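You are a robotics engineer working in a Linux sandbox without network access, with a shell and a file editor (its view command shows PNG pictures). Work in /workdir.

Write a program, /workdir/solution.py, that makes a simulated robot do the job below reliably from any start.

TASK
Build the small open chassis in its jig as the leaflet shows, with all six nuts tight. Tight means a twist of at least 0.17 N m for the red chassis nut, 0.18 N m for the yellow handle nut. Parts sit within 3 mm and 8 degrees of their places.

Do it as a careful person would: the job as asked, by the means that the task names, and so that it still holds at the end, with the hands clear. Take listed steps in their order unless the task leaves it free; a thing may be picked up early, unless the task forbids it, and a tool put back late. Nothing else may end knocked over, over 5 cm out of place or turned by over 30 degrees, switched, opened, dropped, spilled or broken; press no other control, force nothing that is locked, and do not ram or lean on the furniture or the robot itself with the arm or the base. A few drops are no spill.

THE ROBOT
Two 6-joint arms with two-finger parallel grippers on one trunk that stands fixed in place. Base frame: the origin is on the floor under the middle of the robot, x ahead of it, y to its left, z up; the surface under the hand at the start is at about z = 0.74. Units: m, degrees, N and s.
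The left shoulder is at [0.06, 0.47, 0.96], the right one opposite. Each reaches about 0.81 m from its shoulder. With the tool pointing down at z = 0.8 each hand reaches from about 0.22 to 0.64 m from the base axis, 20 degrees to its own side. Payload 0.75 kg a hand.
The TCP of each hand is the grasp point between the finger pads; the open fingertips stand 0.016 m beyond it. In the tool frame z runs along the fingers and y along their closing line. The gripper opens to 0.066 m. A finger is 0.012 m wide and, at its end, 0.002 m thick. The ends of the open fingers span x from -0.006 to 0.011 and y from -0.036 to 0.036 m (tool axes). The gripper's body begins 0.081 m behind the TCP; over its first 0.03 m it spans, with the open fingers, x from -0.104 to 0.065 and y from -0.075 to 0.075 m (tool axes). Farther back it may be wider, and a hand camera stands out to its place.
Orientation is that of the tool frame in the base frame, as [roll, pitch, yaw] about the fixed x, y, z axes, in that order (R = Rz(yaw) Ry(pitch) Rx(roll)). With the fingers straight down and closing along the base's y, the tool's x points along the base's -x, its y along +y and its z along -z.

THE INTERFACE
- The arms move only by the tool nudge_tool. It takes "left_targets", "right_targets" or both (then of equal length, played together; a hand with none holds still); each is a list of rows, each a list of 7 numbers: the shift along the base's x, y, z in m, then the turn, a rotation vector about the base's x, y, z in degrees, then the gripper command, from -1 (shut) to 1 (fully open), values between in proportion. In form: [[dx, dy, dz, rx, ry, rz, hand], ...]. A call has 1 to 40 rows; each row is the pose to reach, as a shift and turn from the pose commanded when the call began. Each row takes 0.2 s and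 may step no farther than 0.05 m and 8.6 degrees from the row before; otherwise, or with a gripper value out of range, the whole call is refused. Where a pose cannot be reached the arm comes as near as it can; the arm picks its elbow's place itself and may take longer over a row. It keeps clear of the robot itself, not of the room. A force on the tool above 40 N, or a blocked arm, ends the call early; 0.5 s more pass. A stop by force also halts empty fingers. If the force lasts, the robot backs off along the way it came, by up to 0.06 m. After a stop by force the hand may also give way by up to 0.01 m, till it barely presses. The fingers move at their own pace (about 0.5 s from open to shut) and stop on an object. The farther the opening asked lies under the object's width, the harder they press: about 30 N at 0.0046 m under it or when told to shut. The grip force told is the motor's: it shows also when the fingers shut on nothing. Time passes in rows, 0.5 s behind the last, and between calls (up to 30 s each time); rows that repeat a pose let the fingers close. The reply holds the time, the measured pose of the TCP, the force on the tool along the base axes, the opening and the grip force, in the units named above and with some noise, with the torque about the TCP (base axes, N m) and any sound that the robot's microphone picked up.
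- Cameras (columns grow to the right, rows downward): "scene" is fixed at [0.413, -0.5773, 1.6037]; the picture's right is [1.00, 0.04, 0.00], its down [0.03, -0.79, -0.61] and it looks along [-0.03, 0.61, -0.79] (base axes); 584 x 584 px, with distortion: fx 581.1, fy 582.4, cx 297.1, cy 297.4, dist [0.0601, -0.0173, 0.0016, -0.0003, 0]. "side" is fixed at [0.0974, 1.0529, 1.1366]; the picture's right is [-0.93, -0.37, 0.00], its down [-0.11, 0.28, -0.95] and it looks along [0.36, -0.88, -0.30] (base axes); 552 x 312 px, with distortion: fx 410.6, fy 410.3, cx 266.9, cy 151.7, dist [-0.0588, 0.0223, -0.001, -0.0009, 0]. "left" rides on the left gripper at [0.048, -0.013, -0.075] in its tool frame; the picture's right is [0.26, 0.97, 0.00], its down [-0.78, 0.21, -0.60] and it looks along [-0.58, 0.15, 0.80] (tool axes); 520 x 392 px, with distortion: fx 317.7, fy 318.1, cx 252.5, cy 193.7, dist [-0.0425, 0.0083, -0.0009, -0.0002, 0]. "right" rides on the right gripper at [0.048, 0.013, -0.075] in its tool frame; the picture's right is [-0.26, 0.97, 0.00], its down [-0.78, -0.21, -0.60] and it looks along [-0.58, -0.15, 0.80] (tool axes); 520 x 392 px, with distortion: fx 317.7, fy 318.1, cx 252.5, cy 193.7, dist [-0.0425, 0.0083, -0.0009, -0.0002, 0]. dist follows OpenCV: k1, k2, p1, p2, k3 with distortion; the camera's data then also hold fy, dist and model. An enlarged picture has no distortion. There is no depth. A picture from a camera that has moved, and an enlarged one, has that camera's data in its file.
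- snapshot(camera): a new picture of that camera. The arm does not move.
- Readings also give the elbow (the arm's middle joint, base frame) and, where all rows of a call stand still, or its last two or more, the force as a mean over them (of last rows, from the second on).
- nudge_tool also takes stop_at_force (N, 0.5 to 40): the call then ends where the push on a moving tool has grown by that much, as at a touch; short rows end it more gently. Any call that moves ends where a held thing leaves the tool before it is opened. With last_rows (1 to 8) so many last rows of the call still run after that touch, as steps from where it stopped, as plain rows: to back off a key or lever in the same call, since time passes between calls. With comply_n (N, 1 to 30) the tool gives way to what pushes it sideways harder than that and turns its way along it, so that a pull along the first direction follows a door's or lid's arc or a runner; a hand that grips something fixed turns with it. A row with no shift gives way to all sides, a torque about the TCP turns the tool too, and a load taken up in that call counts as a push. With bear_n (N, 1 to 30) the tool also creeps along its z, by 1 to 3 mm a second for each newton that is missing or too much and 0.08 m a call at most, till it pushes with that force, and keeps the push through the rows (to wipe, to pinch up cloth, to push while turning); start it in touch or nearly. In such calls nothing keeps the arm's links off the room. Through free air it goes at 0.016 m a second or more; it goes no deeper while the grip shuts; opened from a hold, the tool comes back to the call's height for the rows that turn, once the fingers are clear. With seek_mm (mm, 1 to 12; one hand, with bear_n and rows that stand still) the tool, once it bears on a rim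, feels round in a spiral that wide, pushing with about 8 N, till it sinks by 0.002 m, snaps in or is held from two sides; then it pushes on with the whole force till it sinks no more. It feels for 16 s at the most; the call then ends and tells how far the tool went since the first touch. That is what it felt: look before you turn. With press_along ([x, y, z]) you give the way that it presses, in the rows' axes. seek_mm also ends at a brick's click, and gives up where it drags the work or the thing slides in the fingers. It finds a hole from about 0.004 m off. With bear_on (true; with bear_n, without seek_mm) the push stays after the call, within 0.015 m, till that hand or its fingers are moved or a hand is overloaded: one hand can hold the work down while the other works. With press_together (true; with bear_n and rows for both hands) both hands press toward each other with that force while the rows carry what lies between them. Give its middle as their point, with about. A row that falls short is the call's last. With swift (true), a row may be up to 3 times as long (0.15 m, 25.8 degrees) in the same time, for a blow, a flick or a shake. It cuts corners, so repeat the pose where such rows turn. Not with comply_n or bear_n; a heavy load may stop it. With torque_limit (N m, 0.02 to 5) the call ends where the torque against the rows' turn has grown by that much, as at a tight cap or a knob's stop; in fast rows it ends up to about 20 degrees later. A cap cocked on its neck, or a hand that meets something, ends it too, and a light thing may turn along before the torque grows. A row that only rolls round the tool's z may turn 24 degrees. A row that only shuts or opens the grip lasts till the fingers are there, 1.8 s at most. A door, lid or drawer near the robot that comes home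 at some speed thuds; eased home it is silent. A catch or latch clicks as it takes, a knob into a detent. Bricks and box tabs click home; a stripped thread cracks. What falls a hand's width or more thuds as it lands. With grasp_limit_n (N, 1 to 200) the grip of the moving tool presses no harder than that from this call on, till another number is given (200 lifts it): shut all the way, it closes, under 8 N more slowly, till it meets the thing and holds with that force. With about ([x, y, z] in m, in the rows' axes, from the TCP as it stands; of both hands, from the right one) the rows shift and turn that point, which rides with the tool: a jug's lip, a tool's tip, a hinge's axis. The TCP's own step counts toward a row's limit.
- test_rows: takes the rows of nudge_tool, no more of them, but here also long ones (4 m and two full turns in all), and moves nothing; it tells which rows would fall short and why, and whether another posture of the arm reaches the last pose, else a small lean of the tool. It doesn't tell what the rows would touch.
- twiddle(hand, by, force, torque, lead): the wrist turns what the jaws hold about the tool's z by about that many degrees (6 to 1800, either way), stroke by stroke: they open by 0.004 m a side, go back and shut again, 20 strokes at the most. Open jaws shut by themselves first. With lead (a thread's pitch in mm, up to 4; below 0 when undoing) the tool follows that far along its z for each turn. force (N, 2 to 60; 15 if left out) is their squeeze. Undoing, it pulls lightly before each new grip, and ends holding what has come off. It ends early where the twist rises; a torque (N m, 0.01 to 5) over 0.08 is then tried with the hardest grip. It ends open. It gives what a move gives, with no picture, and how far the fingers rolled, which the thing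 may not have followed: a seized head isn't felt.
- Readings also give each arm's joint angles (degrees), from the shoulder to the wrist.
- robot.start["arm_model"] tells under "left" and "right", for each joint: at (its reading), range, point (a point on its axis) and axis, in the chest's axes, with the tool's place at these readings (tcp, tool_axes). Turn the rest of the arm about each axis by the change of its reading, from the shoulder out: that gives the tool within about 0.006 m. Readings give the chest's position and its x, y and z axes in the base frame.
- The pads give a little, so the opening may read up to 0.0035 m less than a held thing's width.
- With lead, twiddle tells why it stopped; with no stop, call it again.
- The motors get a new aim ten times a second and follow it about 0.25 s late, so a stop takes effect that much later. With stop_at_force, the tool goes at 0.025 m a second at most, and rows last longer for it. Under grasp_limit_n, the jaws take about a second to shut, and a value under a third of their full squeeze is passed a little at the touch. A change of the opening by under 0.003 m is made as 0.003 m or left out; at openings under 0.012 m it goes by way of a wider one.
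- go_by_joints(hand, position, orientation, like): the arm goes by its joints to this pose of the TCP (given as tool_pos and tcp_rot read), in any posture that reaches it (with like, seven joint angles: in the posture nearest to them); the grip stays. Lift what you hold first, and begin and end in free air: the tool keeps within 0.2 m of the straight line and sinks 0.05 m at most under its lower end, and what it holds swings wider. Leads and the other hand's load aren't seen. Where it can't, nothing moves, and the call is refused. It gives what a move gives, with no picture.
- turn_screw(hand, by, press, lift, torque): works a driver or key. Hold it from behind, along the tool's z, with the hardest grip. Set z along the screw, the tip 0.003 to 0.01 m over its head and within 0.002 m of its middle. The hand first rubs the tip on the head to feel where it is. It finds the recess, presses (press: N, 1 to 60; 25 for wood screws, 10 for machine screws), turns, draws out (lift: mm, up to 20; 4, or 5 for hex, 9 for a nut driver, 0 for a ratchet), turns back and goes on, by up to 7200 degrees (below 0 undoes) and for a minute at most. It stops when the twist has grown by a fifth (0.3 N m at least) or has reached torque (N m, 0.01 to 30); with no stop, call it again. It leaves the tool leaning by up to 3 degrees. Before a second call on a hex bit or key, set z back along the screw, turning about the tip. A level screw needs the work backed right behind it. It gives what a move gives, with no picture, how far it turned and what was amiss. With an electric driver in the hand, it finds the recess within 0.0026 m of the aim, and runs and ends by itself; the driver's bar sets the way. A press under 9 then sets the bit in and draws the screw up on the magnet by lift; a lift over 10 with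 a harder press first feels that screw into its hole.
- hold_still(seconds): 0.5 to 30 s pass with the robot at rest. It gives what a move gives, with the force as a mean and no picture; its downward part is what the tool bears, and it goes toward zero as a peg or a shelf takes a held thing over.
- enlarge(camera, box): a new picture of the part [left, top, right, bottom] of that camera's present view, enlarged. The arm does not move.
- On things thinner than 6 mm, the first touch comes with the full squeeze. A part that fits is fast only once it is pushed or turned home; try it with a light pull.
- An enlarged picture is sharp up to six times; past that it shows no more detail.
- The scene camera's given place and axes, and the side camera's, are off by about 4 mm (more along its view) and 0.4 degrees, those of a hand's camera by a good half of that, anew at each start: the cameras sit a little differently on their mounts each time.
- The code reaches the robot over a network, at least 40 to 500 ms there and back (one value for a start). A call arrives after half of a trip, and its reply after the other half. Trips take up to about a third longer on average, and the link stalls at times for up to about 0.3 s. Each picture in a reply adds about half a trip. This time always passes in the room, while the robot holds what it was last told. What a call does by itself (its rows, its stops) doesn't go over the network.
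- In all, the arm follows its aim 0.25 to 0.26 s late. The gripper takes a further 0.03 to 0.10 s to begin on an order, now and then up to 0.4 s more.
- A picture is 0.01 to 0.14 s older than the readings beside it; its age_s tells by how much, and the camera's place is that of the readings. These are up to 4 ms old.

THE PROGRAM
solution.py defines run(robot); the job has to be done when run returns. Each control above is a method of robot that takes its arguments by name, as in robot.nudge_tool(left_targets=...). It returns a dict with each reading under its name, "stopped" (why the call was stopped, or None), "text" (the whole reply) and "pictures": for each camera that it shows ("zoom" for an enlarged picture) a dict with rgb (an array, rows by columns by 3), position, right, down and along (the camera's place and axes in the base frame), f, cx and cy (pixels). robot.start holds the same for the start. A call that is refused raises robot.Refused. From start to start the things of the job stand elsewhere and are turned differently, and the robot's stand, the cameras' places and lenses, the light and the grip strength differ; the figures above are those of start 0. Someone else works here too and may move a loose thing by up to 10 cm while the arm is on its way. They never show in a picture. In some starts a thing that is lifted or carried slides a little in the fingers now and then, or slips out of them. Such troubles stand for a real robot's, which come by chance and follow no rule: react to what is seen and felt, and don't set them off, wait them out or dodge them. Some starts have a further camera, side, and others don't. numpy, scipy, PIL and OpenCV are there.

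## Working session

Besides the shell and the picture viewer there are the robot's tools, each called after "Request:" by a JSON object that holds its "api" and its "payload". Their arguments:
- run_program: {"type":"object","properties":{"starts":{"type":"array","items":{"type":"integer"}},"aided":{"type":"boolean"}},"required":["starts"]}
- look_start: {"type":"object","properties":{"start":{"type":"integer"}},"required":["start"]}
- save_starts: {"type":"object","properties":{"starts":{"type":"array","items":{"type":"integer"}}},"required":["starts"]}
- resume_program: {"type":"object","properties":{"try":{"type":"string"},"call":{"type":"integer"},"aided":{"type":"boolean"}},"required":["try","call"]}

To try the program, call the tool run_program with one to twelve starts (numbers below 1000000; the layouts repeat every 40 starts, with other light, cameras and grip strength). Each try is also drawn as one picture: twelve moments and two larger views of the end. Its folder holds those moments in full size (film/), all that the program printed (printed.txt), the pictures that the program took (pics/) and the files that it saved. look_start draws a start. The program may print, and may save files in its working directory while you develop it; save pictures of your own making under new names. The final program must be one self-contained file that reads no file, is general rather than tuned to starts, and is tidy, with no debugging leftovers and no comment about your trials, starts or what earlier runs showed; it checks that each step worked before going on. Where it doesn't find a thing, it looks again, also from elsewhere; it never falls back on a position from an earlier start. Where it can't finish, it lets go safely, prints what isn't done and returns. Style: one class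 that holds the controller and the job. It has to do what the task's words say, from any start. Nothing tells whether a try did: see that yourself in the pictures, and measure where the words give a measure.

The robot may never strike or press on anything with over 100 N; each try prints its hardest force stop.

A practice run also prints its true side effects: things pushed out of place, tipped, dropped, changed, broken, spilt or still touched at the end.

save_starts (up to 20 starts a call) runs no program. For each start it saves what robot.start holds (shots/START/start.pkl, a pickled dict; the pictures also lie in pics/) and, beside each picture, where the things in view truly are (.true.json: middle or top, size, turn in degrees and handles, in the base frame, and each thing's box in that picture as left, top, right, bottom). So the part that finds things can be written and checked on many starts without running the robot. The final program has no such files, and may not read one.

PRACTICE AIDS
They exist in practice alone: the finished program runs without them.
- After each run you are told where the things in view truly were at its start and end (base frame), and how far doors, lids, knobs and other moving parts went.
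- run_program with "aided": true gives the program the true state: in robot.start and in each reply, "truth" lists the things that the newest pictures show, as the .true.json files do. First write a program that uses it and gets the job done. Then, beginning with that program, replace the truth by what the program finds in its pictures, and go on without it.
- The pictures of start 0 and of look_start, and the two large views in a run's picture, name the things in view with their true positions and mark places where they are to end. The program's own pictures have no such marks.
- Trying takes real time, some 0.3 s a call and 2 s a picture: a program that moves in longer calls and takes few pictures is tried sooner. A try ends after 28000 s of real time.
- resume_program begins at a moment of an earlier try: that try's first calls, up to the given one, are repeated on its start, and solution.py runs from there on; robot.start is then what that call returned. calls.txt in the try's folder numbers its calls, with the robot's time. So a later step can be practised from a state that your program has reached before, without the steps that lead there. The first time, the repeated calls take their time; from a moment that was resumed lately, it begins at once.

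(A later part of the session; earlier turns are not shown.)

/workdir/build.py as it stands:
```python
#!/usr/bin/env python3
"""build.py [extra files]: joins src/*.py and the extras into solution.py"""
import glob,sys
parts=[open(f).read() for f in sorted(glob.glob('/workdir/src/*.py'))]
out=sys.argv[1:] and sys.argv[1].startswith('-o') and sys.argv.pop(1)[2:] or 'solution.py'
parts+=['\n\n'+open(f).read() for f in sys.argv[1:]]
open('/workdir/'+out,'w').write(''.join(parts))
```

Request:
{"api": "run_program", "payload": {"starts": [344,325,66,39]}}

```text
start 344: the program ran to its end; ended at 318 s after 154 calls; force stops 0; side effects: none; picture: runs/048_start344/film.png
truly, at the start (base frame, m): chassis foot middle [0.26, -0.11, 0.773], turned 119.0 degrees; chassis foot middle [0.275, 0.073, 0.773], turned -48.0 degrees; chassis foot middle [0.279, -0.055, 0.773], turned 80.0 degrees; chassis foot middle [0.371, -0.358, 0.773], turned -158.0 degrees; long black rail middle [0.422, 0.252, 0.755], turned -174.0 degrees; black cross rail middle [0.413, 0.333, 0.791], turned 1.0 degrees; silver upright middle [0.229, 0.229, 0.77], turned -121.0 degrees; blue board carrier middle [0.396, -0.169, 0.748], turned -172.0 degrees; long black rail middle [0.386, 0.495, 0.755], turned 18.0 degrees; black cross rail middle [0.533, 0.419, 0.791], turned 1.0 degrees; silver upright middle [0.249, 0.167, 0.77], turned 61.0 degrees; blue board carrier middle [0.363, -0.458, 0.748], turned 0.0 degrees; orange carrying handle middle [0.425, -0.108, 0.758], turned 7.0 degrees; red chassis nut middle [0.511, -0.215, 0.747], turned 151.0 degrees; red chassis nut middle [0.309, -0.227, 0.747], turned -90.0 degrees; red chassis nut middle [0.263, -0.22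, 0.747], turned 116.0 degrees
truly, at the end (base frame, m): chassis foot middle [0.26, -0.11, 0.773], turned 119.0 degrees; chassis foot middle [0.49, 0.14, 0.781], turned 0.0 degrees; chassis foot middle [0.49, -0.04, 0.781], turned 90.0 degrees; chassis foot middle [0.371, -0.358, 0.773], turned -158.0 degrees; long black rail middle [0.422, 0.252, 0.755], turned -174.0 degrees; black cross rail middle [0.413, 0.333, 0.791], turned 1.0 degrees; silver upright middle [0.229, 0.229, 0.77], turned -121.0 degrees; blue board carrier middle [0.396, -0.169, 0.748], turned -172.0 degrees; long black rail middle [0.386, 0.495, 0.755], turned 18.0 degrees; black cross rail middle [0.533, 0.419, 0.791], turned 1.0 degrees; silver upright middle [0.249, 0.167, 0.77], turned 61.0 degrees; blue board carrier middle [0.363, -0.458, 0.748], turned 0.0 degrees; orange carrying handle middle [0.425, -0.108, 0.758], turned 7.0 degrees; red chassis nut middle [0.511, -0.215, 0.747], turned 151.0 degrees; red chassis nut middle [0.309, -0.227, 0.747], turned -90.0 degrees; red chassis nut middle [0.263, -0.22, 0.747], turned 116.0 degrees
scene 1; side [1. 1. 1.]; left [1. 1. 1.]; l+ l+ l+ l+ l+ right [1.16 1.   0.92]; r+ r+ r+ r+ r+ eyes ['scene', 'side'] missing {}
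stopped early
end 154 317.6 2 0

start 325: the program ran to its end; ended at 244 s after 137 calls; force stops 0; side effects: none; picture: runs/048_start325/film.png
truly, at the start (base frame, m): chassis foot middle [0.339, 0.255, 0.773], turned -128.0 degrees; chassis foot middle [0.303, 0.367, 0.773], turned 149.0 degrees; chassis foot middle [0.388, -0.235, 0.773], turned -70.0 degrees; chassis foot middle [0.363, 0.152, 0.773], turned 52.0 degrees; long black rail middle [0.463, 0.323, 0.755], turned 0.0 degrees; black cross rail middle [0.45, 0.453, 0.791], turned -5.0 degrees; silver upright middle [0.293, 0.449, 0.77], turned -67.0 degrees; blue board carrier middle [0.482, -0.106, 0.748], turned -5.0 degrees; long black rail middle [0.504, 0.392, 0.755], turned 1.0 degrees; black cross rail middle [0.47, 0.501, 0.791], turned -1.0 degrees; silver upright middle [0.485, 0.583, 0.77], turned 55.0 degrees; blue board carrier middle [0.666, -0.202, 0.748], turned 87.0 degrees; orange carrying handle middle [0.402, -0.037, 0.758], turned -17.0 degrees; red chassis nut middle [0.368, -0.131, 0.747], turned -22.0 degrees; red chassis nut middle [0.31, -0.158, 0.747], turned -123.0 degrees; red chassis nut middle [0.502, -0.254, 0.747], turned -176.0 degrees
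truly, at the end (base frame, m): chassis foot middle [0.42, 0.06, 0.781], turned -90.0 degrees; chassis foot middle [0.303, 0.367, 0.773], turned 149.0 degrees; chassis foot middle [0.388, -0.235, 0.773], turned -70.0 degrees; chassis foot middle [0.54, 0.06, 0.781], turned 90.0 degrees; long black rail middle [0.463, 0.323, 0.755], turned 0.0 degrees; black cross rail middle [0.45, 0.453, 0.791], turned -5.0 degrees; silver upright middle [0.293, 0.449, 0.77], turned -67.0 degrees; blue board carrier middle [0.482, -0.106, 0.748], turned -5.0 degrees; long black rail middle [0.504, 0.392, 0.755], turned 1.0 degrees; black cross rail middle [0.47, 0.501, 0.791], turned -1.0 degrees; silver upright middle [0.485, 0.583, 0.77], turned 55.0 degrees; blue board carrier middle [0.666, -0.202, 0.748], turned 87.0 degrees; orange carrying handle middle [0.402, -0.037, 0.758], turned -17.0 degrees; red chassis nut middle [0.368, -0.131, 0.747], turned -22.0 degrees; red chassis nut middle [0.31, -0.158, 0.747], turned -123.0 degrees; red chassis nut middle [0.502, -0.254, 0.747], turned -176.0 degrees
scene [1. 1. 1.]; side [1.02 1.   1.  ]; left [1. 1. 1.]; l+ l+ l+ l+ l+ right [1. 1. 1.]; r- right [1. 1. 1.]; r+ r+ r+ r+ r+ eyes ['scene', 'side'] missing {}
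stopped early
end 137 243.6 2 0

start 66: the program ran to its end; ended at 290 s after 179 calls; force stops 0; side effects: none; picture: runs/048_start66/film.png
truly, at the start (base frame, m): chassis foot middle [0.294, 0.344, 0.773], turned 139.0 degrees; chassis foot middle [0.24, -0.355, 0.773], turned 33.0 degrees; chassis foot middle [0.287, -0.171, 0.773], turned 169.0 degrees; chassis foot middle [0.396, -0.323, 0.773], turned -134.0 degrees; long black rail middle [0.405, 0.058, 0.755], turned 4.0 degrees; black cross rail middle [0.441, 0.193, 0.791], turned 9.0 degrees; silver upright middle [0.276, 0.007, 0.77], turned 29.0 degrees; blue board carrier middle [0.579, -0.529, 0.748], turned 77.0 degrees; long black rail middle [0.322, 0.117, 0.755], turned 1.0 degrees; black cross rail middle [0.485, 0.267, 0.791], turned -17.0 degrees; silver upright middle [0.308, 0.297, 0.77], turned 164.0 degrees; blue board carrier middle [0.415, -0.546, 0.748], turned -3.0 degrees; orange carrying handle middle [0.327, -0.265, 0.758], turned -5.0 degrees; red chassis nut middle [0.43, -0.431, 0.747], turned -97.0 degrees; red chassis nut middle [0.601, -0.374, 0.747], turned -114.0 degrees; red chassis nut middle [0.309, -0.354, 0.747], turned 22.0 degrees
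truly, at the end (base frame, m): chassis foot middle [0.294, 0.344, 0.773], turned 139.0 degrees; chassis foot middle [0.24, -0.355, 0.773], turned 33.0 degrees; chassis foot middle [0.49, -0.01, 0.781], turned -180.0 degrees; chassis foot middle [0.37, -0.01, 0.781], turned -90.0 degrees; long black rail middle [0.405, 0.058, 0.755], turned 4.0 degrees; black cross rail middle [0.441, 0.193, 0.791], turned 9.0 degrees; silver upright middle [0.276, 0.007, 0.77], turned 29.0 degrees; blue board carrier middle [0.579, -0.529, 0.748], turned 77.0 degrees; long black rail middle [0.322, 0.117, 0.755], turned 1.0 degrees; black cross rail middle [0.485, 0.267, 0.791], turned -17.0 degrees; silver upright middle [0.308, 0.297, 0.77], turned 164.0 degrees; blue board carrier middle [0.415, -0.546, 0.748], turned -3.0 degrees; orange carrying handle middle [0.327, -0.265, 0.758], turned -5.0 degrees; red chassis nut middle [0.43, -0.431, 0.747], turned -97.0 degrees; red chassis nut middle [0.601, -0.374, 0.747], turned -114.0 degrees; red chassis nut middle [0.309, -0.354, 0.747], turned 22.0 degrees
scene [1. 1. 1.]; side 1; left [1. 1. 1.]; l- left [1. 1. 1.]; l+ l+ l+ l+ l+ right [1. 1. 1.]; r+ r+ r+ r+ r+ eyes ['scene', 'side'] missing {}
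stopped early
end 179 289.6 2 0

start 39: the program ran to its end; ended at 308 s after 166 calls; force stops 0; side effects: none; picture: runs/048_start39/film.png
truly, at the start (base frame, m): chassis foot middle [0.368, 0.056, 0.773], turned -12.0 degrees; chassis foot middle [0.606, 0.142, 0.773], turned -9.0 degrees; chassis foot middle [0.373, -0.368, 0.773], turned -140.0 degrees; chassis foot middle [0.373, -0.181, 0.773], turned 176.0 degrees; long black rail middle [0.51, 0.187, 0.755], turned -1.0 degrees; black cross rail middle [0.55, 0.291, 0.791], turned -2.0 degrees; silver upright middle [0.516, 0.396, 0.77], turned -98.0 degrees; blue board carrier middle [0.411, -0.227, 0.748], turned -2.0 degrees; long black rail middle [0.506, 0.244, 0.755], turned -2.0 degrees; black cross rail middle [0.62, 0.333, 0.791], turned -3.0 degrees; silver upright middle [0.457, 0.442, 0.77], turned 87.0 degrees; blue board carrier middle [0.562, -0.29, 0.748], turned -23.0 degrees; orange carrying handle middle [0.511, -0.163, 0.758], turned 5.0 degrees; red chassis nut middle [0.674, -0.425, 0.747], turned -21.0 degrees; red chassis nut middle [0.503, -0.419, 0.747], turned 28.0 degrees; red chassis nut middle [0.361, -0.098, 0.747], turned -52.0 degrees
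truly, at the end (base frame, m): chassis foot middle [0.59, 0.09, 0.781], turned 0.0 degrees; chassis foot middle [0.606, 0.142, 0.773], turned -9.0 degrees; chassis foot middle [0.373, -0.368, 0.773], turned -140.0 degrees; chassis foot middle [0.59, -0.09, 0.781], turned 180.0 degrees; long black rail middle [0.51, 0.187, 0.755], turned -1.0 degrees; black cross rail middle [0.55, 0.291, 0.791], turned -2.0 degrees; silver upright middle [0.516, 0.396, 0.77], turned -98.0 degrees; blue board carrier middle [0.411, -0.227, 0.748], turned -2.0 degrees; long black rail middle [0.506, 0.244, 0.755], turned -2.0 degrees; black cross rail middle [0.62, 0.333, 0.791], turned -3.0 degrees; silver upright middle [0.457, 0.442, 0.77], turned 87.0 degrees; blue board carrier middle [0.562, -0.29, 0.748], turned -23.0 degrees; orange carrying handle middle [0.511, -0.163, 0.758], turned 5.0 degrees; red chassis nut middle [0.674, -0.425, 0.747], turned -21.0 degrees; red chassis nut middle [0.503, -0.419, 0.747], turned 28.0 degrees; red chassis nut middle [0.361, -0.098, 0.747], turned -52.0 degrees
scene [1.01 1.   0.95]; side [0.98 1.   1.  ]; left [1. 1. 1.]; l+ l+ l+ l+ l+ right [1. 1. 1.]; r+ r+ r+ r+ r+ eyes ['scene', 'side'] missing {}
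stopped early
end 166 306.7 2 0
```

```bash
cd /workdir && python3 build.py && python3 -c "import solution; print('import ok')" && tail -3 solution.py && echo "log calls: $(grep -c 'log(' solution.py)"; wc -l solution.py; diff solution_047.py solution.py; awk 'length>130' solution.py | head; grep -n -E "open\(|imwrite|pickle|\.save\(|truth" solution.py | head
```

```text
import ok

def run(robot):
    ChassisBuilder(robot).build()
log calls: 0
2365 solution.py
614,616c614,616
< def make_view(picture, eye, screens):
<     rgb = np.ascontiguousarray(picture["rgb"][..., :3])
<     smooth = cv2.GaussianBlur(rgb.astype(np.float32), (0, 0), 0.7)
---
> def make_view(picture, eye, screens, gains=1):
>     rgb = np.minimum(picture["rgb"][..., :3] * np.float32(gains), 255)
>     smooth = cv2.GaussianBlur(np.ascontiguousarray(rgb, np.float32), (0, 0), 0.7)
986a987
> WOOD_HUE, TINTS = np.array([1.09, 1, 0.8]), np.array([[1, 1, 1], [1.2, 1, 0.85], [0.85, 1, 1.2]])
996c997
<         self.lenses = {name: Record(f=picture["f"], centre=np.array([picture["cx"], picture["cy"]]), rgb=picture["rgb"])
---
>         self.lenses = {name: Record(f=picture["f"], centre=np.array([picture["cx"], picture["cy"]]), rgb=picture["rgb"], gains=1)
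1266c1267,1279
<         return make_view(picture, eye, self.screens())
---
>         return make_view(picture, eye, self.screens(), self.lenses[camera].gains)
> 
>     def balance(self, camera):
>         """Takes a strong colour cast out of a camera's further pictures, going by the colour of the jig's wood."""
>         self.lenses[camera].gains = 1
>         view = self.look(camera, box_corners(self.jig), 0.03)
>         spots = apply(self.jig.pose, (level_grid(range(-40, 41, 8), range(-64, 65, 8)) + EZ * JIG_TOP) * MM)
>         pixels = project(view, spots[self.in_sight(view, spots)])[0].astype(int)
>         colours = view.smooth[pixels[:, 1], pixels[:, 0]]
>         colours = colours[((colours > 50) & (colours < 250)).all(1)]
>         if len(colours) > len(spots) / 3:
>             cast = np.median(colours / colours[:, 1:2], 0) / WOOD_HUE
>             self.lenses[camera].gains = np.clip(np.clip(cast, 0.95, 1.05) / cast, 0.75, 1.33)
1336a1350,1351
>                 if not arm.sightings:
>                     self.balance(arm.hand)
1344a1360
>             self.balance(camera)
2220c2236,2237
<         for k, camera in itertools.product(range(4), self.eyes):
---
>         for tint, k, camera in itertools.product(TINTS, range(4), self.eyes):
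>             self.lenses[camera].gains = tint
```

```bash
cd /workdir && (python3 -m pyflakes solution.py 2>&1 | head -5); grep -n -i -E "#.*(start [0-9]|trial|run [0-9]|debug)" solution.py | head; grep -n -E "^class |^def run|^import|^from" solution.py; sed -n 2228,2262p solution.py; sed -n 1338,1366p solution.py
```

```text
python3.13: No module named pyflakes
2:import contextlib
3:import functools
4:import itertools
5:from types import SimpleNamespace as Record
7:import cv2
8:import numpy as np
9:from scipy.spatial.transform import Rotation
991:class ChassisBuilder:
2364:def run(robot):

    # ------------------------------------------------------------ the leaflet's steps

    def prepare(self):
        """Finds the jig and the leaflet, measures cameras and arms against the jig, and finds the parts."""
        for arm in self.arms.values():
            self.take_aim(arm)
            self.calibrate_mount(arm)
        for tint, k, camera in itertools.product(TINTS, range(4), self.eyes):
            self.lenses[camera].gains = tint
            for arm in self.arms.values():
                arm.parking = self.parkings(arm)[k]
                self.follow(arm, sweep([arm.q, arm.parking]), learn=0.2)
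            self.jig = self.find_jig(camera)
            if self.jig.match > MATCHED:
                break
        else:
            raise RuntimeError("the jig is not in sight")
        self.leaflet = new_body("leaflet", self.jig.pose @ pose([0.12, 0, 0]))
        self.calibrate_eyes()
        self.find_leaflet()
        for arm in self.arms.values():
            self.calibrate_arm(arm)
            self.park(arm)
        self.survey()
        self.prepared = True

    def free_hands(self):
        """Opens the hands that carry nothing and lifts both. Tells where a part was lost, or else where the work was."""
        self.read(self.robot.hold_still(seconds=0.5))
        focus = self.focus
        for arm in self.holders():
            if not self.holds(arm):
                focus = arm.tool[:3, 3]
                self.forget(arm.held)

    def calibrate_arm(self, arm):
        """Sights the jig from five postures that are as unlike as can be."""
        postures = self.viewpoints(arm, self.jig.pose[:3, 3], (0.25, 0.3, 0.36))
        apart = -norm(postures - postures.mean(0))
        for count in range(9):
            q = postures[apart.argmax()]
            apart = np.minimum(apart, norm(postures - q)) if count else norm(postures - q)
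            if self.route(arm, q):
                self.travel(arm, q)
                if arm.mount_match < 0.6:
                    self.calibrate_mount(arm)
                if not arm.sightings:
                    self.balance(arm.hand)
                self.sight_jig(arm, 0.04 if len(arm.sightings) < 2 else 8 * MM)
            if len(arm.sightings) >= 5:
                return
        raise RuntimeError(f"the {arm.hand} hand's camera does not find the jig")

    def calibrate_eyes(self):
        """Measures the fixed cameras against the jig; a further one that does not show it well is left unused."""
        for camera, eye in self.eyes.items():
            self.balance(camera)
            view = self.look(camera, box_corners(self.jig), 0.03)
            if camera != "scene":
                aim_roughly(view, self.jig, 0.02)
            self.fit([view], [], 4 * MM)
            eye.doubt = eye.covariance + in_space(0.3 * MM, 0.02 * DEG)
        self.eyes = {camera: eye for camera, eye in self.eyes.items() if camera == "scene" or eye.match > 0.5}
```

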